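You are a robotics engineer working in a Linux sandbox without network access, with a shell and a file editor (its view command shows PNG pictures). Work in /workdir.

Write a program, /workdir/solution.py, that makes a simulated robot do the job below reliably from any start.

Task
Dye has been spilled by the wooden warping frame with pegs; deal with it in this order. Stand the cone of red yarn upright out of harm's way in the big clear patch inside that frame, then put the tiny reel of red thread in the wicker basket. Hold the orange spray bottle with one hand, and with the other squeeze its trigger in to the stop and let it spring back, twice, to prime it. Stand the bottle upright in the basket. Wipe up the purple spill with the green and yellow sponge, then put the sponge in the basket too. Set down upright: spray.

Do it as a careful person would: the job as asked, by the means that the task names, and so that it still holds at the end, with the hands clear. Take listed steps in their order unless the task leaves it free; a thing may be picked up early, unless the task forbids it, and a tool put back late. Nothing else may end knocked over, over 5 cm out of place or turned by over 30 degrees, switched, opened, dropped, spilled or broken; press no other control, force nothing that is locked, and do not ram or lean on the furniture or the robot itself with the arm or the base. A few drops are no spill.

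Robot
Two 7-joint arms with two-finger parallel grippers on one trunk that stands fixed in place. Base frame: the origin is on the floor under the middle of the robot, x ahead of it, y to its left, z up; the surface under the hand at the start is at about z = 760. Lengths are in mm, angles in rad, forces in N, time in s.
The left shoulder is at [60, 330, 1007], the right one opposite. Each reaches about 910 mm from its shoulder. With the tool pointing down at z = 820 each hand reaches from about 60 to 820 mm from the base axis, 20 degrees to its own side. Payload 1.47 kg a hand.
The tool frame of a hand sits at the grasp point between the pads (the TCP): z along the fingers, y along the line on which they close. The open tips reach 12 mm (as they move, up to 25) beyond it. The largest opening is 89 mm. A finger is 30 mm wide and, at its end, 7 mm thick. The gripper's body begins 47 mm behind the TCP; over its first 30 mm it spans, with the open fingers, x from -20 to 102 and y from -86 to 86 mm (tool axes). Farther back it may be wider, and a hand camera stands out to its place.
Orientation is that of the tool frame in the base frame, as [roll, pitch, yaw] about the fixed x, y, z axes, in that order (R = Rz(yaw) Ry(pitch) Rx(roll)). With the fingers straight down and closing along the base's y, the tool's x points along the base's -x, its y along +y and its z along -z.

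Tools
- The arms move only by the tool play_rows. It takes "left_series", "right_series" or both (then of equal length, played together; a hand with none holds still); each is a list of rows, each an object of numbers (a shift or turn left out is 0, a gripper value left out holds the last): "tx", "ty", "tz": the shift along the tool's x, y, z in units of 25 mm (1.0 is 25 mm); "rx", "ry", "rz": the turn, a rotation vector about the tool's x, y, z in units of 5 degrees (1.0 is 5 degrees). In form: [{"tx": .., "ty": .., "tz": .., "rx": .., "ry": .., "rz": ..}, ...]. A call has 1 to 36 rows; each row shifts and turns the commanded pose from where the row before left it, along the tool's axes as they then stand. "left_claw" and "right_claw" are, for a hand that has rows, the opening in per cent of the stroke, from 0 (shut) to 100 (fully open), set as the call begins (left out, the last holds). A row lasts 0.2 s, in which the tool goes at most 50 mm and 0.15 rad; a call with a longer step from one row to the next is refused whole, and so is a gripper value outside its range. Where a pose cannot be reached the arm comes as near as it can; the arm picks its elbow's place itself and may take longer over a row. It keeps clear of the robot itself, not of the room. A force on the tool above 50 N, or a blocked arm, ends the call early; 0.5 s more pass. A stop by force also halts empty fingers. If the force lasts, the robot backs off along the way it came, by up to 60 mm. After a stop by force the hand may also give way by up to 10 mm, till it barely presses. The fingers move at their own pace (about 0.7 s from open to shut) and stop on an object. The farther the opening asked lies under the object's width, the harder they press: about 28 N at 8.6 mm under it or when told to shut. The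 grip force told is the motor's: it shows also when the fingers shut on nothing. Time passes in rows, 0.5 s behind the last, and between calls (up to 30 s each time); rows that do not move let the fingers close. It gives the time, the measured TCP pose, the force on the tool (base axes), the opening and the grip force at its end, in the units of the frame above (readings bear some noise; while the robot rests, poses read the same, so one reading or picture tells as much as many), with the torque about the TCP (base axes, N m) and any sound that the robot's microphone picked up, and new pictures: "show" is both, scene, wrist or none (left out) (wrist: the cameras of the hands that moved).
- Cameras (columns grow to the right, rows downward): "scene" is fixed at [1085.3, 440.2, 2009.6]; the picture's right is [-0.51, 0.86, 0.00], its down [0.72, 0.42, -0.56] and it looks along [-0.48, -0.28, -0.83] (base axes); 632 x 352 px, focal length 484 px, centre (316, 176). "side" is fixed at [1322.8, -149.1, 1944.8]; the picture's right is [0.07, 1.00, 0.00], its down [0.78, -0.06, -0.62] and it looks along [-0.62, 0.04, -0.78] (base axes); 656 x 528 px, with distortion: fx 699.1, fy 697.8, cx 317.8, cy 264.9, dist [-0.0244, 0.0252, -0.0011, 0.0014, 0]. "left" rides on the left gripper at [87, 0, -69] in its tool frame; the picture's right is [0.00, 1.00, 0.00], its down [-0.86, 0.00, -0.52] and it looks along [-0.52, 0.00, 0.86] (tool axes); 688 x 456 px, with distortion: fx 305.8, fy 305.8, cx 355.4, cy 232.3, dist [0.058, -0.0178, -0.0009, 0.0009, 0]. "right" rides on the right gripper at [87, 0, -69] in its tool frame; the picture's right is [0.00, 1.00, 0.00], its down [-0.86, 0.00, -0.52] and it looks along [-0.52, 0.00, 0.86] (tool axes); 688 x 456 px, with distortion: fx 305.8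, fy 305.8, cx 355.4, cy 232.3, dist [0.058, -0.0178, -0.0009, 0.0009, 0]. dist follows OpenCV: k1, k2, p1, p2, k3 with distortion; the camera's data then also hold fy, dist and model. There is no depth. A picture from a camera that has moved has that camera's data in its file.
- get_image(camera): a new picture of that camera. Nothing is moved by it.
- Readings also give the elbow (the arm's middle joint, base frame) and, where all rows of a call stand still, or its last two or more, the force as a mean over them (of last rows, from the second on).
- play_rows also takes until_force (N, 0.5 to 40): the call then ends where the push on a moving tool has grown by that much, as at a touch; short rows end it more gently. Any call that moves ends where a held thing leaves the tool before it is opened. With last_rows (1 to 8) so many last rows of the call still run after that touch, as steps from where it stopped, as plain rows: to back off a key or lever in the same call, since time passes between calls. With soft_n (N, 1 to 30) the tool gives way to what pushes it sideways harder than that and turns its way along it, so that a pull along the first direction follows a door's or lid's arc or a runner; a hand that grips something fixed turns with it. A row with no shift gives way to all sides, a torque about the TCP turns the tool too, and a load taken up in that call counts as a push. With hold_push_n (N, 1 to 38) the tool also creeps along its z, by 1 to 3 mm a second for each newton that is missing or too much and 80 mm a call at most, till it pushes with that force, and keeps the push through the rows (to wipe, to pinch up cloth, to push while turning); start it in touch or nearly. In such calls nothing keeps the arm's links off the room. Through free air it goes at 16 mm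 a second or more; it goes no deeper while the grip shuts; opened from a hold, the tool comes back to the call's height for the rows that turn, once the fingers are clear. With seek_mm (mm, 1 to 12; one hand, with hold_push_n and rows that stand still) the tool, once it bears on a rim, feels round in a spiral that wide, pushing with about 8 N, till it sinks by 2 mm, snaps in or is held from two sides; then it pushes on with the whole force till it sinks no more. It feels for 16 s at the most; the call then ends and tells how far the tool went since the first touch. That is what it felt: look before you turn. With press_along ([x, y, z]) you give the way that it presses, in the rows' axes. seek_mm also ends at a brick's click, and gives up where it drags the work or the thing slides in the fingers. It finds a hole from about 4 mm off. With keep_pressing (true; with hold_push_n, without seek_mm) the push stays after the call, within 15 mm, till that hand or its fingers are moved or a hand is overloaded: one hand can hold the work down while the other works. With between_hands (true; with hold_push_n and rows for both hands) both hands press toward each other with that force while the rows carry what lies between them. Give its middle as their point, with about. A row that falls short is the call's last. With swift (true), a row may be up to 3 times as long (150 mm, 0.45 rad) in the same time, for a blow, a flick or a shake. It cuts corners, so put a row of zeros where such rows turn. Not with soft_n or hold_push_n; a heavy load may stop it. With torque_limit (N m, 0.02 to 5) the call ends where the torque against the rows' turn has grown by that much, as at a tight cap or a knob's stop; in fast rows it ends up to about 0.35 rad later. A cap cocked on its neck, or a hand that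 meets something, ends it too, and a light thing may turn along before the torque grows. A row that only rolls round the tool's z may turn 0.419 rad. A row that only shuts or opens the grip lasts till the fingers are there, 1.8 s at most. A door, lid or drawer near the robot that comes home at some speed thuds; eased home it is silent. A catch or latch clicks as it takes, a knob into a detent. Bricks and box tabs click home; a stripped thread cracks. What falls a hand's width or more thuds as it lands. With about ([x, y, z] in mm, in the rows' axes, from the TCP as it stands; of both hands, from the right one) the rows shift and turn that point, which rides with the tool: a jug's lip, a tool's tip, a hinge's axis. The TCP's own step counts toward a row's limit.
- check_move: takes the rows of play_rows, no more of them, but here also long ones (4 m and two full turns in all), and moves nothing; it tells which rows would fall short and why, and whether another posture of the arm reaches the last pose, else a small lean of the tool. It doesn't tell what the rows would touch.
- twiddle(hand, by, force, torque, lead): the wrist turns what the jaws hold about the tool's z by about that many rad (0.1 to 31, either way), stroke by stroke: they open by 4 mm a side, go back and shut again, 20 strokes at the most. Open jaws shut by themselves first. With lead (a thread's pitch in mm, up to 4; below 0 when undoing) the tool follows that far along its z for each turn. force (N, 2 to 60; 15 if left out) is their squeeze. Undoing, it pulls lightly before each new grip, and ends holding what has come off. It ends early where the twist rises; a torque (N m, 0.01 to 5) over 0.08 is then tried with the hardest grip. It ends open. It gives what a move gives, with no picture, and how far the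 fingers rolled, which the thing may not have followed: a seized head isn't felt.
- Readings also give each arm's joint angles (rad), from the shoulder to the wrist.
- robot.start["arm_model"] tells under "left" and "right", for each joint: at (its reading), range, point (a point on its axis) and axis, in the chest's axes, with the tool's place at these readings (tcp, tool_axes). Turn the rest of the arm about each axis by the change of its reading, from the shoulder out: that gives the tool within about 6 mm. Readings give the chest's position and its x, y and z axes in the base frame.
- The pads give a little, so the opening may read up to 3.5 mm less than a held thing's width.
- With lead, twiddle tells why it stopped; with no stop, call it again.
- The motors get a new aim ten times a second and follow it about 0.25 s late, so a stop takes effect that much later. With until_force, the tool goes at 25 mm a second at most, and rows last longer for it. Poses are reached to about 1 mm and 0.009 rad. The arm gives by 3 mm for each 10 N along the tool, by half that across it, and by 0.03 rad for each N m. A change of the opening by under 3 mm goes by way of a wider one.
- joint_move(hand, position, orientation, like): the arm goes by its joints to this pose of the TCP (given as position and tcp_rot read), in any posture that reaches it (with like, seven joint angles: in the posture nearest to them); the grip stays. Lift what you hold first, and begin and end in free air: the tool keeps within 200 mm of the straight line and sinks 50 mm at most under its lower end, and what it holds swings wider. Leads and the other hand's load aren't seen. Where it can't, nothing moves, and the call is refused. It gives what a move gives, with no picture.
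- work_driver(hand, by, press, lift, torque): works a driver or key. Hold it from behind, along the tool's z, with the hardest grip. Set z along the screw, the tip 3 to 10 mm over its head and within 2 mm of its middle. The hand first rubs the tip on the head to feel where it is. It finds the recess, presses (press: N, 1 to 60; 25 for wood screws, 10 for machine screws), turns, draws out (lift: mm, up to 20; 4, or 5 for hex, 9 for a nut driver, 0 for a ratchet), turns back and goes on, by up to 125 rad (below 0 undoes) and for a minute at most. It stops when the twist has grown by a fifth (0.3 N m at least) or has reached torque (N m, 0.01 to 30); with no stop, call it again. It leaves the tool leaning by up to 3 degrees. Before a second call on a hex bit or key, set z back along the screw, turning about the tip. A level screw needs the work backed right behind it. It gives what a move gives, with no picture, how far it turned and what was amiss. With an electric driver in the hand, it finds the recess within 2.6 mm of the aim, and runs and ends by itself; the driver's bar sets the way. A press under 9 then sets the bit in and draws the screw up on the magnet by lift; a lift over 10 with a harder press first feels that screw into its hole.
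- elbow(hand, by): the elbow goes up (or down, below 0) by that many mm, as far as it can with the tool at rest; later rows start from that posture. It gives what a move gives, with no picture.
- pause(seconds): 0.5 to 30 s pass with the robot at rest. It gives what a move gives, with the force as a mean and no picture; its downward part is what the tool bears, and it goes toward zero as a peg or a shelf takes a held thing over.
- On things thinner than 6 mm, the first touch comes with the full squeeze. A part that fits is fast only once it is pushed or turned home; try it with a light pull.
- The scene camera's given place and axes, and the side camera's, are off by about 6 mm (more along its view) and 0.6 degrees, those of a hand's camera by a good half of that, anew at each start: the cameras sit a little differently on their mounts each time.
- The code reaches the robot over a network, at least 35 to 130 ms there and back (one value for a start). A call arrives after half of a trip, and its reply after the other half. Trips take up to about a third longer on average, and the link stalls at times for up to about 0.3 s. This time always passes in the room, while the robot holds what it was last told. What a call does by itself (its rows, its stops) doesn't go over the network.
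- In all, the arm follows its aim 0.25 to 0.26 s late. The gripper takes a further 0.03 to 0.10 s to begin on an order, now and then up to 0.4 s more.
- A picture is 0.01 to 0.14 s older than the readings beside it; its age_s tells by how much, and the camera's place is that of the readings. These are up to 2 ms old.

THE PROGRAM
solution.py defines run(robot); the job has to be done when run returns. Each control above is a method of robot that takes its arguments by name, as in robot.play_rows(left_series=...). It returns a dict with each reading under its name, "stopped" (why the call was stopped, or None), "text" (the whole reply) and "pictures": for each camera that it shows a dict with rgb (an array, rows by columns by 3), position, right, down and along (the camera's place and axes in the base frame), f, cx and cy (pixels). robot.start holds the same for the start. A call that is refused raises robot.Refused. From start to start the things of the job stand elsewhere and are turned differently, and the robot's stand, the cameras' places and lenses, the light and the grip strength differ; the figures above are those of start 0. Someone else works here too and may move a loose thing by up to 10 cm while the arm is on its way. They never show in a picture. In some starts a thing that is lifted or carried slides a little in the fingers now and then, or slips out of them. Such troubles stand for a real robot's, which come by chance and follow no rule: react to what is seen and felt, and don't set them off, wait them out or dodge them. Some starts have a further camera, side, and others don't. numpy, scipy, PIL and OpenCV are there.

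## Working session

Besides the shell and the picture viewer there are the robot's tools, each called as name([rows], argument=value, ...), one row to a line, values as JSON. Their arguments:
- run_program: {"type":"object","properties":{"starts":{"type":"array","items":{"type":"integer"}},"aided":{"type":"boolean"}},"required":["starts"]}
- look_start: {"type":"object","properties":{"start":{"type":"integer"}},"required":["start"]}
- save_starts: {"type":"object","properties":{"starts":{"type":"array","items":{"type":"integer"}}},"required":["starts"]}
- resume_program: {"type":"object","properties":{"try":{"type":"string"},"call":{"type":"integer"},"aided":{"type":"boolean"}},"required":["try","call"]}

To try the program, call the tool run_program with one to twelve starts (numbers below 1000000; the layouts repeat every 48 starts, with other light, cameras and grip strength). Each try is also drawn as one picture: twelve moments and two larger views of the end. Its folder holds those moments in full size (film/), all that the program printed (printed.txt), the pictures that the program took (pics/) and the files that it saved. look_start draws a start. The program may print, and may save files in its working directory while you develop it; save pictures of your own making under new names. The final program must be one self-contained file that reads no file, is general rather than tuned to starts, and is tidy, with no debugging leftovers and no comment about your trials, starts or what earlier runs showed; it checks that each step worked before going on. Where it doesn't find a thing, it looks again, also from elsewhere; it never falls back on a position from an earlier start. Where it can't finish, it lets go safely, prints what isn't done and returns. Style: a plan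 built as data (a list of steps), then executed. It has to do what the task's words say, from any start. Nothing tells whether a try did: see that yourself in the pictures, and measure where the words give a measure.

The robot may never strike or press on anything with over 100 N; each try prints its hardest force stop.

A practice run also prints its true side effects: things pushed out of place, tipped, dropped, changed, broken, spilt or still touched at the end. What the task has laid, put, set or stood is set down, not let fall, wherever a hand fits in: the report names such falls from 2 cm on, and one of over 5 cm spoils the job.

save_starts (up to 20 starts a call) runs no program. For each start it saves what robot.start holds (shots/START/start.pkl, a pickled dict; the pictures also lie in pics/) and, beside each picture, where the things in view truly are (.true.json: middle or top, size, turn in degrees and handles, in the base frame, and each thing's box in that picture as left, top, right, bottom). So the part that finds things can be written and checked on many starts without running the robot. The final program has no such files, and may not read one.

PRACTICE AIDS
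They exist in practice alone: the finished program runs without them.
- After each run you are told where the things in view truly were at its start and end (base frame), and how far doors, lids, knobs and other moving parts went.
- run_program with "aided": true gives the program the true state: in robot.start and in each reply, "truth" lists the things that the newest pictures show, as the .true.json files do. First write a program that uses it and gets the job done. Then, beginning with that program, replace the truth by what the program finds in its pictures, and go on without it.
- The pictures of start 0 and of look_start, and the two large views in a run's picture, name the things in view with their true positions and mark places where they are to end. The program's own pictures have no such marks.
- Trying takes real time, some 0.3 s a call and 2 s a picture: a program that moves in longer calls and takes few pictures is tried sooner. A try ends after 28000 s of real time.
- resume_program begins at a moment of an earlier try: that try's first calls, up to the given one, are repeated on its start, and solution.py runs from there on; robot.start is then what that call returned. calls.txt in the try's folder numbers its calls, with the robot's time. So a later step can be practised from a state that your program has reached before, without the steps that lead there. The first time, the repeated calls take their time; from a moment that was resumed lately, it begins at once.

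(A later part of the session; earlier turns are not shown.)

```bash
cd /workdir/src; cat d_body.py e_find.py
```

```text
# --------------------------------------------------------------------------------- the robot's body

WRIST_BEHIND, WRIST_ASIDE, ARM_LENGTH = 247.0, 76.0, 649.0
CAMERA = np.array([87.0, 0.0, -69.0])
FAR = 30.0  # a gap that is wide enough for anything


def finger_reach(opening):
    """How far the fingertips stand out beyond the TCP."""
    return float(np.interp(opening, (24, 55, 89), (24.5, 21, 12)))


@lru_cache
def hand_parts(opening):
    """The gripper and its camera, in the tool frame."""
    pad, tip = opening / 2, finger_reach(opening)
    knuckle = (np.interp(opening, (24, 55, 89), (62, 74, 87)), -np.interp(opening, (24, 55, 89), (43, 53, 68)))
    finger = [(pad, tip), (pad + 7, tip), (pad + 11, tip - 30), (pad + 12, tip - 40), (pad, tip - 40)]
    link = [(pad, tip - 40), (pad + 14, tip - 39), (pad + 33, tip - 56), knuckle, (50, -95), (15, -75)]
    parts = [Part("hand", [(x, side * y, z) for x in (-15, 15) for y, z in outline])
             for side in (1, -1) for outline in (finger, link)]
    return (
        *parts,
        Part("hand", box((-25, 25), (-30, 30), (-47,)), box((-37, 37), (-52, 52), (-85, -155))),
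        Part("hand", box((-60, -30), (-20, 20), (-84, -121))),
        Part("hand", slab([(97, -67), (110, -87), (85, -103), (36, -128), (36, -112), (72, -79)], 16)),
        Part("hand", ring(-155, 50, count=8), ring(-190, 50, count=8)))


@lru_cache
def hand_points(opening):
    return np.vstack([part.surface(7 if index < 4 else 11) for index, part in enumerate(hand_parts(opening))])


@lru_cache
def thing_points(shape):
    return np.vstack([part.surface(8) for part in shape.parts])


FOREARM = Part("arm", box((-45, 220), (-65, 65), (-187, -230)))
FOREARM_POINTS = FOREARM.surface(20)


@lru_cache(maxsize=16)
def distances(parts):
    """How far the cells of a grid lie from some parts, up to FAR; and where the grid begins."""
    corners = np.vstack([part.corners for part in parts])
    first = corners.min(0) - FAR - 2 * CELL
    field = np.full(((corners.max(0) + FAR - first) / CELL).astype(int) + 3, FAR, np.float32)
    for part in parts:
        low, high = (((part.middle + side * (part.half + FAR) - first) / CELL).astype(int) for side in (-1, 1))
        x, y, z = np.ix_(*[np.float32(start + CELL * np.arange(a, b)) for start, a, b in zip(first, low, high)])
        outside = reduce(np.maximum, (a * x + b * y + d + c * z for a, b, c, d in np.float32(part.planes)))
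        window = tuple(map(slice, low, high))
        field[window] = np.minimum(field[window], outside)
    return field, first


def clearance(points, bodies):
    """The least distance, up to FAR, from points to (parts, pose) pairs; negative inside them."""
    least = FAR
    for parts, at in bodies:
        field, first = distances(parts)
        cells = at[:3, :3].T @ points.T - (at[:3, 3] @ at[:3, :3] + first - CELL / 2)[:, None]
        cells = np.ravel_multi_index((cells / CELL).astype(int), field.shape, mode="clip")
        least = min(least, float(field.take(cells).min()))
    return least


# ---------------------------------------------------------------------------------- finding things

BENCH = ((120, 900), (-720, 470))
HAND_ROOM = 60.0  # what stands in the frame is taller than its rails, so it is given a wider berth


def on_bench(point):
    return all(low < value < high for value, (low, high) in zip(point, BENCH))


def level_grid(xs, ys, height):
    """A grid of points, one to a CELL."""
    x, y = np.meshgrid(np.arange(*xs, CELL), np.arange(*ys, CELL), indexing="ij")
    return np.dstack([x, y, np.full_like(x, height)])


def disc(radius):
    return cv2.getStructuringElement(cv2.MORPH_ELLIPSE, (2 * round(radius / CELL) + 1,) * 2)


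def settle(shape, at, views, **steps):
    """Fit a thing that slides and turns on its floor."""
    return fit(shape, at, views, turns=() if shape.spins(at) else (Z,), **steps)


def loosen(shape, at, views, **steps):
    """Fit a thing that may lie anyhow."""
    return fit(shape, at, views, shifts=np.eye(3), turns=at[:3, :2 if len(shape.alike) > 2 else 3].T, **steps)


def most_likely(shape, guesses, views, count):
    """The rough fits from the best few guesses."""
    guesses = sorted(guesses, key=lambda at: -sum(view.score(shape, at) for view in views))
    return [settle(shape, at, views, step=16, finest=4) for at in guesses[:count]]


def best(fits):
    return max(fits, key=lambda entry: entry[1], default=(None, 0.0))


def search(shape, views, floor_at):
    """The resting pose that fits best wherever a patch of the thing's colour lies, with its score."""
    spots = []
    for view in views:
        for pixel, rest in product(view.blobs(shape.key, shape.radius / 3), shape.rests[:2]):
            spot = view.on_level(pixel, min(shape.centre(shape.resting(Z, 0, rest))[2], TABLE + 85))[0]
            if on_bench(spot) and all(np.linalg.norm(spot - other) > shape.radius / 4 for other in spots):
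                spots.append(spot)
    fits = []
    for rest in shape.rests:
        headings = [0] if shape.spins(rest) else range(0, shape.period, 30)
        guesses = [shape.resting(spot, heading, rest, floor_at(spot)) for spot in spots for heading in headings]
        fits += most_likely(shape, guesses, views, 4)
    fits = [at for at, _ in sorted(fits, key=lambda entry: -entry[1])[:3]]
    if shape is BOTTLE:
        fits += [shifted(turned, (0, 0, shape.heights(at).min() - shape.heights(turned).min()))
                 for at in fits[:1] for turned in [at @ pose(axes=turn(Z, 180))]]
    return best(settle(shape, at, views, step=4) for at in fits)


def search_leaning(shape, near, views):
    """The pose that fits best for a thing that leans on something, about where a resting pose is."""
    guesses = []
    for heading, tilt, spin, rise in product(range(0, 360, 45), (25, 55, 80), range(0, shape.period, 60), (0, 40)):
        if spin == 0 or len(shape.alike) <= 2:
            at = shape.resting(shape.centre(near), heading, turn(Y, tilt) @ turn(Z, spin), TABLE + rise)
            ray = min(views, key=lambda view: np.linalg.norm(view.origin - at[:3, 3])).origin - shape.centre(near)
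            guesses.append(shifted(at, ray * (1, 1, 0) * (shape.centre(at) - shape.centre(near))[2] / ray[2]))
    guesses = sorted(guesses, key=lambda at: -sum(view.score(shape, at) for view in views))
    rough = best(loosen(shape, at, views, step=16, finest=4) for at in [near, *guesses[:6]])[0]
    return loosen(shape, rough, views, step=4)


def search_frame(views):
    guesses = [pose((x, y, TABLE)) for x in range(450, 800, 30) for y in range(-250, 200, 40)]
    return settle(FRAME, best(most_likely(FRAME, guesses, views, 3))[0], views, step=4, finest=1)[0]


def clear_patch(frame, views):
    """The middle of the widest stretch of bare table inside the frame, and the room round it."""
    grid = placed(frame, level_grid(*FRAME_INSIDE, 0))
    covered = seen = bare = np.zeros(grid.shape[:2], bool)
    for view in views:
        between = view.without([(FRAME.parts, frame)], 5).open
        covered = covered | (view.sample(view.open, grid) > 0.5)
        seen = seen | (view.sample(between, grid) > 0.5)
        bare = bare | (view.sample(between * (view.value < 0.45) * (view.saturation < 0.3), grid) > 0.5)
    taken = cv2.morphologyEx((seen & ~bare | ~covered).astype(np.uint8), cv2.MORPH_OPEN, disc(24))
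    to_things = cv2.distanceTransform(1 - taken, cv2.DIST_L2, 5)
    to_rails = cv2.distanceTransform(np.pad(np.ones_like(taken), 1), cv2.DIST_L2, 5)[1:-1, 1:-1]
    room = np.minimum(to_rails * CELL, to_things * CELL - HAND_ROOM)
    stretches = cv2.connectedComponents((room > 0.9 * room.max()).astype(np.uint8))[1]
    return grid[stretches == stretches.flat[room.argmax()]].mean(0), float(room.max())


def dye_in(views, xs, ys):
    """The points of the table within these spans that are stained."""
    grid = level_grid(xs, ys, TABLE)
    stained = np.max([view.sample(view.match("purple") * view.open, grid) for view in views], axis=0) > 0.5
    return grid[cv2.morphologyEx(stained.astype(np.uint8), cv2.MORPH_OPEN, disc(2)) > 0]
```

```bash
cd /workdir/src; cat f_arm.py g_room.py
```

```text
# ---------------------------------------------------------------------------------------- the arms

HIGH = TABLE + 270  # at this height an empty hand passes over everything


class Trouble(Exception):
    """Something did not go as planned."""


@dataclass(frozen=True, eq=False)
class Hold:
    """A way to hold a thing."""
    shape: Shape
    grip: Grip
    tool: np.ndarray  # the tool's pose in the thing's frame

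    def way_out(self, at):
        """The direction in which the open hand leaves the thing at this pose."""
        return at[:3, :3] @ unit(self.tool[:3, 2] * (-1, -1, 0)) if self.grip.sideways else Z

    def clear_of(self, at):
        """The tool's pose from which the hand comes to the thing at this pose, and to which it draws back."""
        tool, way = at @ self.tool, self.way_out(at)
        return shifted(tool, way * (max(HIGH - tool[2, 3], 70) if way[2] > 0.7 else 70))

    def clears_floor(self, at):
        tips = placed(at @ self.tool, hand_points(round(self.grip.width)))
        return tips[:, 2].min() > self.shape.heights(at).min() + 3


@lru_cache
def holds_of(shape):
    """Each grip of a thing, at each lean about its closing line that leaves the fingers room."""
    holds = []
    for grip, lean in [(grip, lean) for grip in shape.grips for lean in grip.leans]:
        y, z = np.array(grip.across, float), turn(grip.across, lean) @ grip.along
        hold = Hold(shape, grip, pose(grip.point - grip.back * z, np.c_[np.cross(y, z), y, z]))
        way = hold.way_out(np.eye(4)) if grip.sideways else -z
        if min(clearance(placed(shifted(hold.tool, way * back), hand_points(grip.opening)),
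                         [(shape.obstacles, np.eye(4))]) for back in (0, 15, 30)) > 1.5:
            holds.append(hold)
    return holds


class Arm:
    """One arm: where it is, what it holds and how it is moved."""

    def __init__(self, room, side):
        robot = room.robot
        self.room, self.robot, self.side, self.sign = room, robot, side, SIDES[side]
        self.shoulder = np.add(robot.start["chest position"], robot.start["arm_model"][side]["point"][0])
        self.hold = None
        self.snags = 0        # how often its load could not be brought to a goal
        self.shaken = False   # whether its load has just slid or touched something
        self.clicked = False  # whether a click was heard in its latest move
        self.note(robot.start)
        self.aim = self.at

    def note(self, reading):
        axes = Rotation.from_euler("xyz", reading[f"{self.side}_tcp_rot"]).as_matrix()
        self.at = pose(reading[f"{self.side}_position"], axes)
        self.width = reading[f"{self.side}_gripper_width"]
        self.squeeze = reading[f"{self.side}_grasp_force"]
        self.elbow = np.array(reading[f"{self.side}_elbow"])

    def load_at(self):
        return self.at @ inverse(self.hold.tool)

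    def load_fits(self, views):
        """Fits of the load in which it has swung in the fingers, slid, or done both."""
        x, y, z = self.at[:3, :3].T
        return [fit(self.hold.shape, self.load_at(), views, shifts, turns, pivot=self.at[:3, 3], step=4)
                for shifts, turns in (((), (y,)), ((x, z), ()), ((x, z), (y,)))]

    def note_load(self, at):
        self.hold = Hold(self.hold.shape, self.hold.grip, inverse(at) @ self.at)

    def hand(self):
        return hand_parts(round(self.width)), self.at

    def forearm(self):
        cube = box(*[(-60, 60)] * 3)
        return [Part("arm", cube + self.elbow, cube + placed(self.at, -WRIST_BEHIND * Z))], np.eye(4)

    def points(self, tool, opening):
        """Points on the hand and the near end of the forearm, for a pose of the tool."""
        toward = tool[:3, :3].T @ (self.shoulder + 250 * Z - tool[:3, 3])
        wrist = pose(axes=turn(Z, np.degrees(np.arctan2(toward[1], toward[0]))))
        return np.vstack([placed(tool, hand_points(opening)), placed(tool @ wrist, FOREARM_POINTS)])

    def bearing(self, tools):
        """The heading from the wrist to the shoulder."""
        toward = self.shoulder - tools[..., :3, 3] + WRIST_BEHIND * tools[..., :3, 2]
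        return np.degrees(np.arctan2(toward[..., 1], toward[..., 0]))

    def twist(self, tools):
        """How far the last joint has turned the camera from facing the shoulder; it cannot pass -30."""
        heading = np.arctan2(tools[..., 1, 0] + tools[..., 0, 1], tools[..., 0, 0] - tools[..., 1, 1])
        return (self.sign * (np.degrees(heading) - self.bearing(tools)) + 30) % 360 - 30

    def stretch(self, tools):
        """The distance from the shoulder to the wrist."""
        toward = self.shoulder - tools[..., :3, 3] + WRIST_BEHIND * tools[..., :3, 2]
        along = np.sum(toward * tools[..., :3, 2], axis=-1)
        return np.hypot(along, np.sqrt(np.maximum(np.sum(toward ** 2, axis=-1) - along ** 2, 0)) - WRIST_ASIDE)

    def effort(self, tools):
        """What it costs to bring the tool to these poses; infinite where the arm cannot."""
        stretch, twist, across = self.stretch(tools), self.twist(tools), -self.sign * tools[..., 1, 3]
        cost = (np.interp(stretch, (200, 300, ARM_LENGTH - 80, ARM_LENGTH - 15), (20, 0, 0, 20))
                + np.interp(twist, (0, 90, 180, 260, 305), (25, 2, 0, 2, 25))
                + np.interp(across, (50, 270), (0, 20)))
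        return np.where((stretch < ARM_LENGTH - 15) & (twist > 0) & (twist < 305) & (across < 270), cost, np.inf)

    def strain(self, tools):
        """The same for a hand that comes down from above, and had better point down."""
        raised = tools.copy()
        raised[..., 2, 3] = np.maximum(tools[..., 2, 3] + 170, HIGH)
        tilt = np.degrees(np.arccos(np.clip(-tools[..., 2, 2], -1, 1)))
        cost = (tilt / 11) ** 2 + 80 * np.abs(tools[..., 2, 1]) - 20 * np.minimum(tools[..., 2, 0], 0)
        return np.where(tilt < 72, cost + np.maximum(self.effort(tools), self.effort(raised)), np.inf)

    def path(self, start, waypoints, stride, swing):
        """Poses along straight lines, turning the way round that the last joint can."""
        poses = [start]
        for end in waypoints:
            start, change = poses[-1], end[:3, :3] @ poses[-1][:3, :3].T
            yaw = np.degrees(np.arctan2(change[1, 0] - change[0, 1], change[0, 0] + change[1, 1]))
            needed = self.sign * (self.twist(end) - self.twist(start)) + wrapped(self.bearing(end)
                                                                               - self.bearing(start))
            if angle(start, end) > 10:
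                yaw = needed + wrapped(yaw - needed)
            tip = Rotation.from_matrix(turn(Z, -yaw) @ change).as_rotvec()
            count = int(max(distance(start, end) / stride, np.hypot(yaw, np.degrees(np.linalg.norm(tip))) / swing)) + 1
            poses += [pose(start[:3, 3] + share * (end - start)[:3, 3],
                           turn(Z, share * yaw) @ cv2.Rodrigues(share * tip)[0] @ start[:3, :3])
                      for share in np.arange(1, count + 1) / count]
        return poses

    @staticmethod
    def rows(poses):
        steps = [inverse(a) @ b for a, b in zip(poses, poses[1:])]
        values = [[*step[:3, 3] / 25, *Rotation.from_matrix(step[:3, :3]).as_rotvec(degrees=True) / 5]
                  for step in steps]
        return [dict(zip(("tx", "ty", "tz", "rx", "ry", "rz"), map(float, row))) for row in values]

    def reaches(self, waypoints):
        rows = self.rows(self.path(self.aim, waypoints, 200, 45))[:36]
        try:
            return "every row is in reach" in self.robot.check_move(**{f"{self.side}_series": rows})["text"]
        except self.robot.Refused:
            return False

    def play(self, rows, **options):
        """Play rows; tell why they were stopped, if they were."""
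        reply = self.robot.play_rows(**{f"{self.side}_series": rows}, **options)
        for arm in self.room.arms:
            arm.note(reply)
        self.clicked = "click" in reply["text"]
        if reply["stopped"] or "hold_push_n" in options:
            self.aim = self.at
        return reply["stopped"]

    def raise_elbow(self):
        if self.elbow[2] < self.shoulder[2] + 260:
            self.note(self.robot.elbow(hand=self.side, by=float(self.shoulder[2] + 285 - self.elbow[2])))
            self.aim = self.at

    def grips(self, grip):
        return self.squeeze > 2.5 and abs(self.width - grip.width) < grip.width / 4

    def check_grip(self):
        """Fail if the grip on the load has gone slack; shut the fingers again to see whether it is still there."""
        if not self.hold or self.grips(self.hold.grip):
            return
        shape, grip = self.hold.shape, self.hold.grip
        self.fingers(grip.squeeze)
        if self.grips(grip):
            self.shaken = True
            raise Trouble(f"the {shape.name} slid in the fingers")
        self.room.lose(shape, self.load_at())
        self.hold = None
        raise Trouble(f"the {shape.name} slipped out of the fingers")

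    def move(self, *waypoints, stride=None, **options):
        """Go through the waypoints. Tell whether a touch that was asked for ended the move."""
        stride = stride or (25 if self.hold else 40)
        poses = self.path(self.aim, waypoints, stride, 5.5 if self.hold else 8)
        for first in range(0, len(poses) - 1, 36):
            leg = poses[first:first + 37]
            self.aim = leg[-1]
            stopped = self.play(self.rows(leg), **options)
            self.check_grip()
            if stopped and "as was asked" in stopped:
                return True
            if stopped:
                raise Trouble(f"the {self.side} arm {stopped}")
        missed = distance(self.at, waypoints[-1]), angle(self.at, waypoints[-1])
        if missed[0] > 2.5 or missed[1] > 1:
            self.aim = self.at
        if missed[0] > 15 or missed[1] > 5:
            raise Trouble(f"the {self.side} arm fell short")
        return False

    def feel(self, target, force=6.0, stride=5):
        """Go slowly to a pose where nothing should be in the way."""
        if self.move(target, stride=stride, until_force=force):
            raise Trouble(f"the {self.side} hand touched something")

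    def fingers(self, opening):
        self.play([{"tx": 0.0}] * 2, **{f"{self.side}_claw": min(100.0, opening / 0.89)})

    def let_go(self, opening):
        self.hold = None
        self.fingers(opening)


# ---------------------------------------------------------------------------------------- the room

LOOSE = (CONE, BOTTLE, BASKET, SPONGE, REEL)
TALL = (CONE, BOTTLE)
CLOSE = 380.0  # from this near, a hand's camera places things well enough to grip them
LOOKOUTS = ((400, -150), (400, 150), (400, -450), (600, -250), (600, 200), (280, 0))


class Room:
    """Where the things are, and the ways of the hands between them."""

    def __init__(self, robot):
        self.robot = robot
        self.arms = [Arm(self, side) for side in SIDES]
        self.at = {}       # the pose in which each thing was seen last
        self.range = {}    # how far away the camera was that gave this pose
        self.seen = set()  # the things that the latest look showed
        self.fallen = set()  # the things that have fallen since they were held last, and may lean on others
        self.tried = []      # the arms and holds that had better not be tried again
        self.blocked = []    # the goals on the way to which something was met
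        self.patch = None
        self.dye = np.empty((0, 3))
        self.strokes = 0   # how often the trigger has been squeezed
        self.wipes = 0     # how often the sponge has been brought down on the spill

    def other(self, arm):
        return self.arms[arm is self.arms[0]]

    def nearest(self, point):
        return min(self.arms, key=lambda arm: np.linalg.norm(arm.shoulder - point))

    def holder(self, shape):
        return next((arm for arm in self.arms if arm.hold and arm.hold.shape is shape), None)

    def bodies(self, but=None):
        return [(shape.obstacles, at) for shape, at in self.at.items()
                if shape is not but and not self.holder(shape)]

    def in_basket(self, point, margin=0):
        return BASKET in self.at and np.abs(placed(inverse(self.at[BASKET]), point)[:2]).max() < 75 - margin

    def floor_at(self, point):
        return TABLE + BASKET_FLOOR * self.in_basket(point)

    def drop(self, shape, at, as_if_from=CLOSE):
        """Note that a thing now rests on the floor under this pose."""
        self.at[shape] = shifted(at, Z * (self.floor_at(shape.centre(at)) - shape.heights(at).min()))
        self.range[shape] = as_if_from

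    def lose(self, shape, at):
        """Note that a thing has fallen from this pose."""
        self.drop(shape, at, np.inf)
        self.fallen.add(shape)
        self.seen = set()

    # Looking

    def view(self, camera, picture=None):
        """A picture with the robot's hands and arms left out."""
        picture = picture or self.robot.get_image(camera=camera)["pictures"][camera]
        view = View(picture, near=camera != "scene")
        return view.without([arm.hand() for arm in self.arms]
                            + [arm.forearm() for arm in self.arms if arm.side != camera], 9 if view.near else 4)

    def look(self, *cameras, pictures=None):
        """Take pictures and bring the poses up to date. Give the views, with the loose things left out."""
        views = [self.view(camera, (pictures or {}).get(camera)) for camera in cameras]
        for arm in self.arms:
            if arm.hold and arm.side in cameras:
                self.check_hold(arm, views[cameras.index(arm.side)])
            if arm.hold:
                views = [view.without([(arm.hold.shape.parts, arm.load_at())], 12) for view in views]
        self.seen = set()
        for shape in LOOSE:
            if not self.holder(shape):
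                self.locate(shape, views)
        return [view.without([(shape.parts, self.at[shape]) for shape in self.seen], 3) for view in views]

    @staticmethod
    def check_hold(arm, view):
        """Follow a thing that has clearly moved in the fingers, by the simplest change that fits."""
        shape, fits = arm.hold.shape, arm.load_fits([view])
        now, score = max(zip(fits, (1, 1, 0.95)), key=lambda entry: entry[0][1] * entry[1])[0]
        gain = score - view.score(shape, arm.load_at())
        if gain > max(0.2 * score, 2500) and quality(shape, now, [view]) > 0.6:
            arm.note_load(now)

    def unhidden(self, shape, at, views):
        """The views without the pieces of other things that may hide a thing at this pose."""
        corners = placed(at, shape.corners)
        return [view.without([([part for part in parts
                                if part.may_hide(placed(inverse(there), corners), placed(inverse(there), view.origin))],
                               there) for parts, there in self.bodies(but=shape)], 2) for view in views]

    def locate(self, shape, views):
        """Follow a thing from where it was; if it is not there, search the views for it."""
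        fits, known = [], self.at.get(shape)
        good, fair = (0.5, 0.35) if shape is REEL else (0.75, 0.55)
        if known is not None:
            clear = self.unhidden(shape, known, views)
            if len(views) == 1 and view_range(shape, known, clear) == np.inf:
                return
            at, score = (loosen if shape.leans(known) else settle)(shape, known, clear, step=4)
            moved = np.linalg.norm(shape.centre(at) - shape.centre(known))
            away = view_range(shape, known, clear)
            telling = score - sum(view.score(shape, known) for view in clear) >= score * moved / shape.radius / 2
            at, moved = (at, moved) if telling else (known, 0)
            if moved < np.clip(away / 30, 10, 45) and quality(shape, at, clear) > good and not shape.leans(at):
                if telling and away < max(self.range[shape], CLOSE):
                    self.at[shape], self.range[shape] = at, away
                self.seen.add(shape)
                return
            fits.append(at)
        others = [(other.parts, self.at[other]) for other in self.seen - {shape, BASKET}]
        rest = [view.without(others, 2) for view in views]
        found = search(shape, rest, (lambda point: TABLE) if shape is BASKET else self.floor_at)[0]
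        fits += [] if found is None else [settle(shape, found, self.unhidden(shape, found, rest), step=2)[0]]
        at = max(fits, key=lambda at: self.merit(shape, at, rest), default=None)
        if at is None:
            return
        if shape in self.fallen:
            near = [view for view in self.unhidden(shape, at, rest) if view.near]
            leaning = [search_leaning(shape, at, near)[0]] if near else []
            at = max([at, *leaning], key=lambda at: self.merit(shape, at, rest))
        clear = self.unhidden(shape, at, rest)
        if self.merit(shape, at, rest) > 0 and quality(shape, at, clear) > fair:
            self.at[shape], self.range[shape] = at, view_range(shape, at, clear)
            self.seen.add(shape)

    def merit(self, shape, at, views):
        """A pose's score; one that leans counts for less, and only if there is something to lean on."""
        score = sum(view.score(shape, at) for view in self.unhidden(shape, at, views))
        if not shape.leans(at):
            return score
        propped = clearance(placed(at, thing_points(shape)), self.bodies(but=shape)) < 12
        return 0.87 * score * (propped and shape.heights(at).min() > TABLE - 12)

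    def survey(self):
        """Draw the empty hands back and look with every camera."""
        for arm in self.arms:
            self.park(arm)
        return self.look("scene", *SIDES)

    def look_at(self, point, arm=None, height=400):
        """Look down on a point of the table with a hand's camera."""
        arm = arm or self.nearest(point)
        self.park(self.other(arm))
        outward = np.degrees(np.arctan2(*(point - arm.shoulder)[1::-1]))
        tools = []
        for tilt in (15, 30, 0, 45, -15, 60):
            tool = tool_pose((0, 0, 0), outward, tilt)
            ray = tool[:3, :3] @ turn(Y, -20) @ Z
            tools.append(shifted(tool, point + ray * height / ray[2] - tool[:3, :3] @ CAMERA))
        for tool in sorted(tools, key=lambda tool: max(arm.effort(tool), 6)):
            if arm.effort(tool) < np.inf and arm.reaches(self.route(arm, arm.aim, tool, arm.hold)):
                self.travel(arm, tool)
                break
        return self.look(arm.side)

    def find(self, shape):
        """Make sure that a thing's pose is fresh, looking from more and more places."""
        if shape not in self.seen and not self.holder(shape):
            self.survey()
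        last = [shape.centre(self.at[shape])[:2]] if shape in self.at else []
        for x, y in [*last, *LOOKOUTS]:
            if shape in self.seen or self.holder(shape):
                return
            self.look_at(np.array([x, y, TABLE]))
        if shape not in self.seen:
            self.at.pop(shape, None)
            raise Trouble(f"the {shape.name} is not to be seen")

    # Moving

    def route(self, arm, start, end, hold):
        """Waypoints up, across and down, just high enough to pass everything. A load stays low while it can."""
        bodies = self.bodies(but=hold and hold.shape) + [(hand_parts(89), self.other(arm).at)]
        load = placed(inverse(hold.tool), thing_points(hold.shape)) if hold else np.empty((0, 3))

        def free(tool, gap=22):
            cloud = np.vstack([arm.points(tool, round(arm.width)), placed(tool, load)])
            return cloud[:, 2].min() > TABLE + 8 and clearance(cloud, bodies) > gap

        if hold:
            level = shifted(end, Z * (start - end)[2, 3])
            start = [start, *takewhile(free, arm.path(start, [level], 30, 15))][-1]
        near = distance(start, end) < 60 and angle(start, end) < 20
        lowest = max(start[2, 3], end[2, 3]) if near else start[2, 3] if hold else HIGH
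        for gap, height in product((22, 10, 0), np.arange(lowest, max(lowest + 1, HIGH + 200), 15)):
            first, last = (shifted(at, Z * max(height - at[2, 3], 0)) for at in (start, end))
            if hold:
                first = shifted(first, Z * (last - first)[2, 3])
            if all(free(tool, gap) for tool in arm.path(first, [last], 30, 15)):
                return [start, first, last, end]
        raise Trouble(f"the {arm.side} hand has no free way")

    def travel(self, arm, end):
        """Go to a pose by a free way. A tall load goes slowly, lest it drag its foot and be levered over."""
        care = {"until_force": 4.0} if arm.hold and arm.hold.shape in TALL else {}
        if arm.move(*self.route(arm, arm.aim, end, arm.hold), **care):
            arm.shaken = True
            raise Trouble(f"the {arm.hold.shape.name} touched something on its way")

    def park(self, arm):
        """Take an empty hand out to its side, from where its camera overlooks the table."""
        rest = tool_pose((350, arm.sign * 510, 1100), arm.sign * 90, 0)
        if not arm.hold and distance(arm.aim, rest) > 20:
            self.travel(arm, rest)
            arm.raise_elbow()
```

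```bash
cd /workdir/src; cat h_carry.py
```

```text
# --------------------------------------------------------------------------- taking and setting down

RELAY_COST = 130.0
LIFT = 15.0  # how high things are carried over bare table


def cheapest(options):
    return sorted(options, key=lambda option: option[0])


def crowding(points, bodies, way=Z, spare=0.0):
    """What it costs that points come near things, here and on their way out."""
    gap = clearance(points, bodies) + spare
    if 2.5 <= gap:
        gap = min(gap, clearance(np.vstack([points + back * way for back in range(25, 180, 25)]), bodies) + spare)
    return max(25 - gap, 0) ** 2 / 8 if 2.5 <= gap else np.inf


def goals_for(room, shape, entries):
    """Those of some (pose, cost) pairs at which a thing has room, and all that look alike, as arrays.

    The sponge is soft, so at a price it may be squeezed in.
    """
    def tightness(points):
        cost = crowding(points, bodies, spare=3) / 2
        return 80 + 2 * crowding(points, bodies, spare=13) if cost == np.inf and shape is SPONGE else cost

    bodies = room.bodies(but=shape)
    costs = np.array([cost + tightness(placed(at, thing_points(shape)))
                      + 60 * sum(distance(at, other) < 6 for other in room.blocked) for at, cost in entries])
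    poses = np.array([at for at, _ in entries])[costs < np.inf, None] @ shape.alike
    return poses.reshape(-1, 4, 4), np.repeat(costs[costs < np.inf], len(shape.alike))


def ranked(room, arm, hold, goals, opening, count=1, bound=np.inf):
    """The few goals that cost least to come to with a hold, as (cost, pose)."""
    poses, costs = goals
    costs = costs + arm.strain(poses @ hold.tool)
    bodies = room.bodies(but=hold.shape)
    found = []
    for index in np.argsort(costs)[:400]:
        if costs[index] >= bound:
            break
        at = poses[index]
        cost = costs[index] + crowding(arm.points(at @ hold.tool, opening), bodies, hold.way_out(at))
        if cost < bound and hold.clears_floor(at):
            found = cheapest([*found, (cost, at)])[:count]
            bound = found[-1][0] if len(found) == count else bound
    return found


def placing(goals, room, shape):
    """The need to set a thing down at one of some goals: a function that gives its cost for a hold."""
    poses = goals(room, shape)

    def cost(arm, hold, bound=np.inf):
        return next((cost for cost, _ in ranked(room, arm, hold, poses, hold.grip.loose, bound=bound)), np.inf)
    return cost


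def picks(room, shape):
    """The ways to come to a thing, as (cost, arm, hold, its pose), the cheapest first."""
    def doubt(arm, hold):
        return 20 * sum(other is arm and tried.shape is shape and angle(tried.tool, hold.tool) < 15
                        for other, tried in room.tried)

    here = room.at[shape] @ shape.alike, np.zeros(len(shape.alike))
    return cheapest((cost + hold.grip.cost + doubt(arm, hold), arm, hold, at)
                    for arm in room.arms for hold in holds_of(shape)
                    for cost, at in ranked(room, arm, hold, here, hold.grip.opening))


def ways_to_take(room, shape, need):
    """The cheapest few ways to take a thing for a need, as (cost, arm, hold, its pose)."""
    ways = []
    for cost, arm, hold, at in picks(room, shape):
        bound = min([way[0] + 10 for way in ways], default=np.inf)
        if cost < bound and not hold.grip.sideways and (later := need(arm, hold, bound - cost)) < np.inf:
            ways.append((cost + later, arm, hold, at))
    return cheapest(ways)[:6]


def can_take(room, arm, hold, at, *then):
    """Ask the robot whether the arm reaches a thing, and some poses after it."""
    room.park(room.other(arm))
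    return arm.reaches([*room.route(arm, arm.aim, hold.clear_of(at), None), at @ hold.tool, *then])


def come_to(room, arm, hold, at):
    """Come down on a thing, following it in the pictures; tell whether it was still there."""
    shape, tool, way = hold.shape, at @ hold.tool, hold.way_out(at)
    room.travel(arm, hold.clear_of(at))
    for look, back in enumerate((45, 0, 0)):
        room.look(arm.side)
        now = min(room.at[shape] @ shape.alike @ hold.tool, key=lambda other: angle(other, tool))
        if distance(now, tool) > (25 if back else 10) or angle(now, tool) > 15 or not (look or shape in room.seen):
            return False
        tool = now
        if back:
            arm.move(shifted(tool, way * ((arm.aim - tool)[:3, 3] @ way)))
        if distance(arm.at, shifted(tool, way * back)) > 2.5:
            arm.feel(shifted(tool, way * back))
    return True


def take(room, arm, hold, at):
    """Close on a thing. If it is not between the fingers, the hand draws back empty."""
    room.park(room.other(arm))
    arm.fingers(hold.grip.opening)
    if come_to(room, arm, hold, at):
        arm.fingers(hold.grip.squeeze)
        if arm.grips(hold.grip):
            arm.hold, arm.snags, arm.shaken = hold, 0, False
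            room.fallen.discard(hold.shape)
            return
        arm.fingers(hold.grip.opening)
        room.seen = set()
    room.tried.append((arm, hold))
    back_off(arm, hold.way_out(at))


def back_off(arm, way):
    arm.move(shifted(arm.aim, way * (max(HIGH - arm.aim[2, 3], 0) if way[2] > 0.7 else 60)), stride=15)


def above(room, arm, at):
    """The lowest pose of the tool over a goal in which the hand and its load are well clear."""
    hold, bodies = arm.hold, room.bodies()
    cloud = np.vstack([arm.points(at @ hold.tool, round(arm.width)), placed(at, thing_points(hold.shape))])
    rise = max([LIFT] + [rise + 15 for rise in range(0, 250, 15) if clearance(cloud + rise * Z, bodies) < 22])
    return shifted(at @ hold.tool, rise * Z)


def set_down(room, arm, goals):
    """Carry what an arm holds to the best of the goals, lower it till it touches, and leave it there."""
    shape = arm.hold.shape

    def first_in_reach(options):
        return next((at for _, at in options if arm.reaches(
            [*room.route(arm, arm.aim, above(room, arm, at), arm.hold), at @ arm.hold.tool, arm.hold.clear_of(at)])), None)

    room.park(room.other(arm))
    for look in range(4):
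        poses, costs = goals(room, shape)
        detour = np.linalg.norm((poses - arm.load_at())[:, :2] * (15, 15, 15, 0.3), axis=(1, 2))
        options = ranked(room, arm, arm.hold, (poses, costs + detour * (1 if look else 0.2)), arm.hold.grip.loose, 4)
        if (at := first_in_reach(options)) is None:
            arm.raise_elbow()
            at = first_in_reach(options)
        if at is None:
            arm.snags += 1
            raise Trouble(f"there is no way to set the {shape.name} down")
        over = above(room, arm, at)
        there = look and distance(arm.aim, over) < 30 and angle(arm.aim, over) < 20
        room.travel(arm, over)
        if there:
            break
        room.look(arm.side)
    lower(room, arm, at)


def lower(room, arm, at):
    """Lower what an arm holds toward a pose till it touches, or till the fingers could not open, and leave it."""
    shape, over, tool = arm.hold.shape, arm.aim, at @ arm.hold.tool
    height = shape.heights(at).min() - room.floor_at(shape.centre(at))
    hand, bodies = arm.points(tool, arm.hold.grip.loose), room.bodies()
    depth = next((depth for depth in np.arange(0, height - 8, 2) if clearance(hand - depth * Z, bodies) < 0),
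                 height + 20)
    if over[2, 3] < tool[2, 3] + 25 or not arm.move(shifted(tool, LIFT * Z), stride=5, until_force=4.0):
        arm.move(shifted(tool, -depth * Z), stride=2, until_force=3.0)
    if arm.at[2, 3] > tool[2, 3] + 18:
        room.blocked.append(at)
        arm.snags += 1
        arm.move(over, stride=10)
        raise Trouble(f"the {shape.name} met something on its way down")
    room.drop(shape, at)
    leave(room, arm)
    room.look(arm.side)


def let_down(room, arm):
    """Lower what an arm holds right where it is till it touches, and leave it."""
    shape = arm.hold.shape
    arm.move(shifted(arm.aim, Z * (TABLE - 20 - shape.heights(arm.load_at()).min())), stride=3, until_force=3.0)
    room.drop(shape, arm.load_at())
    leave(room, arm)


def leave(room, arm):
    """Open the fingers as far as there is room and draw back. A sponge that clings to them is gripped anew."""
    shape, grip, down = arm.hold.shape, arm.hold.grip, arm.aim
    way, bodies = arm.hold.way_out(room.at[shape]), room.bodies()
    opening = max(opening for opening in (grip.loose, (grip.loose + grip.opening) // 2, grip.opening)
                  if opening == grip.loose or crowding(arm.points(down, opening), bodies, way) < 45)
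    arm.let_go(opening)
    for _ in range(3 * (shape is SPONGE)):
        arm.move(shifted(down, 55 * Z), stride=8)
        views = room.unhidden(shape, room.at[shape], [room.view(arm.side)])
        if max((0, 12, 32, 44), key=lambda rise: settle(shape, shifted(room.at[shape], rise * Z), views)[1]) < 30:
            break
        arm.move(shifted(down, -8 * Z), stride=5, until_force=8.0)
        arm.fingers(grip.width + 6)
        arm.fingers(opening)
    back_off(arm, way)


def on_table(room, shape):
    """Goals on free table in front of the frame, where both hands can reach."""
    entries, bodies = [], room.bodies(but=shape)
    for x, y in product(range(-290, -100, 30), range(-210, 241, 30)):
        spot = placed(room.at[FRAME], np.array([x, y, 0]))
        if not (np.linalg.norm(room.dye - spot, axis=1) < 55).any():
            cost = np.hypot(x + 220, spot[1]) / 6 + FAR - clearance(spot + ring(30, 75), bodies)
            entries += [(shape.resting(spot, heading, rest), cost + 20 * index)
                        for index, rest in enumerate(shape.rests[:2 if shape is SPONGE else 1])
                        for heading in ([0] if shape.spins(rest) else range(0, shape.period, 30))]
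    if not shape.leans(room.at[shape]) and (shape not in TALL or upright(room, shape)):
        entries.append((room.at[shape], 400 if room.holder(shape) else np.inf))
    poses, costs = goals_for(room, shape, entries)
    plain = [hold for hold in holds_of(shape) if abs(hold.tool[2, 2]) > 0.9]
    reach = [np.min([arm.strain(poses @ hold.tool) for hold in plain], axis=0) for arm in room.arms]
    return poses, costs + np.minimum(sum(reach), 200)


def upright(room, shape):
    return slant(room.at[shape][:3, 2]) < 8


def raisings(room, arm, hold, at):
    """The ways to stand a lying thing up with its foot on the table, as (cost, its poses), the easiest first."""
    shape, bodies = hold.shape, room.bodies(but=hold.shape)
    hinge, shares = unit(np.cross(at[:3, 2], Z)), np.linspace(0, 1, 13)
    options = []
    for yaw, x, y in product(range(-120, 121, 30), (0, -50, 50, 100), (0, -60, 60)):
        poses = [pose(at[:3, 3] + share * np.array([x, y, 0]),
                      turn(Z, share * yaw) @ turn(hinge, share * slant(at[:3, 2])) @ at[:3, :3]) for share in shares]
        poses = np.array([shifted(at, Z * (TABLE + 2 - shape.heights(at).min())) for at in poses])
        tool = poses[-1] @ hold.tool
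        wrist = placed(tool, -WRIST_BEHIND * Z)
        cost = (arm.effort(poses @ hold.tool).max() + slant(-tool[:3, 2]) + abs(yaw) / 10 + np.hypot(x, y) / 8
                + max(330 - np.hypot(*wrist[:2]), 0) / 4 + max(room.at[FRAME][0, 3] - 280 - poses[-1, 0, 3], 0))
        options.append((cost, poses))
    for cost, poses in takewhile(lambda option: option[0] < np.inf, cheapest(options)):
        hand = [arm.points(at @ hold.tool, hold.grip.loose) for at in poses[1:]]
        gap = min(clearance(np.vstack(hand + [hand[-1] + 60 * hold.way_out(poses[-1])]), bodies),
                  *[clearance(placed(at, thing_points(shape)), bodies) + 100 * (1 - share) ** 4
                    for at, share in zip(poses, shares)])
        if gap > 8:
            yield cost + (FAR - gap) ** 2 / 8, poses


def stand_up(room, shape):
    """Try the best way to stand up a thing that lies on the table; tell whether there was one."""
    if upright(room, shape) or shape.leans(room.at[shape]) or shape not in TALL:
        return False
    ways = [(cost + later, arm, hold, at, poses) for cost, arm, hold, at in picks(room, shape)[:20]
            for later, poses in islice(raisings(room, arm, hold, at), 3)]
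    for _, arm, hold, at, poses in cheapest(ways):
        if can_take(room, arm, hold, at, *poses[1:] @ hold.tool):
            take(room, arm, hold, at)
            if arm.hold:
                room.tried.append((arm, hold))
                tip_up(room, arm)
            return True
    return False


def tip_up(room, arm):
    """Stand up the lying thing that an arm has gripped. Where the arm cannot, it lays it down again."""
    hold, lying = arm.hold, arm.load_at()
    options = cheapest(islice(raisings(room, arm, hold, lying), 20))
    poses = next((poses for _, poses in options if arm.reaches(poses[1:] @ hold.tool)), lying[None])
    tools = poses @ hold.tool
    try:
        arm.move(*tools, stride=10)
    except Trouble:
        if not arm.hold:
            raise
        arm.move(*tools[np.argmin([angle(tool, arm.at) for tool in tools])::-1], stride=10)
        poses = [lying]
    lower(room, arm, poses[-1])


def take_for(room, shape, need):
    """Try the best way to take a thing for a need; tell whether there was one."""
    for _, arm, hold, at in ways_to_take(room, shape, need):
        if can_take(room, arm, hold, at):
            take(room, arm, hold, at)
            if arm.hold:
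                arm.move(shifted(arm.aim, (LIFT + 2) * Z), stride=6)
            return True
    return False


def fetch(room, shape, need):
    """Get a thing into a hand in a way that meets a need, by way of the table if it must; give the arm."""
    for _ in range(4):
        if not room.holder(shape):
            room.find(shape)
            if not (stand_up(room, shape) or take_for(room, shape, need(room, shape))
                    or take_for(room, shape, placing(on_table, room, shape))):
                raise Trouble(f"there is no way to take the {shape.name}")
        if arm := room.holder(shape):
            if arm.snags < 2 and need(room, shape)(arm, arm.hold) < np.inf:
                return arm
            set_down(room, arm, on_table)
    raise Trouble(f"the {shape.name} could not be taken")
```

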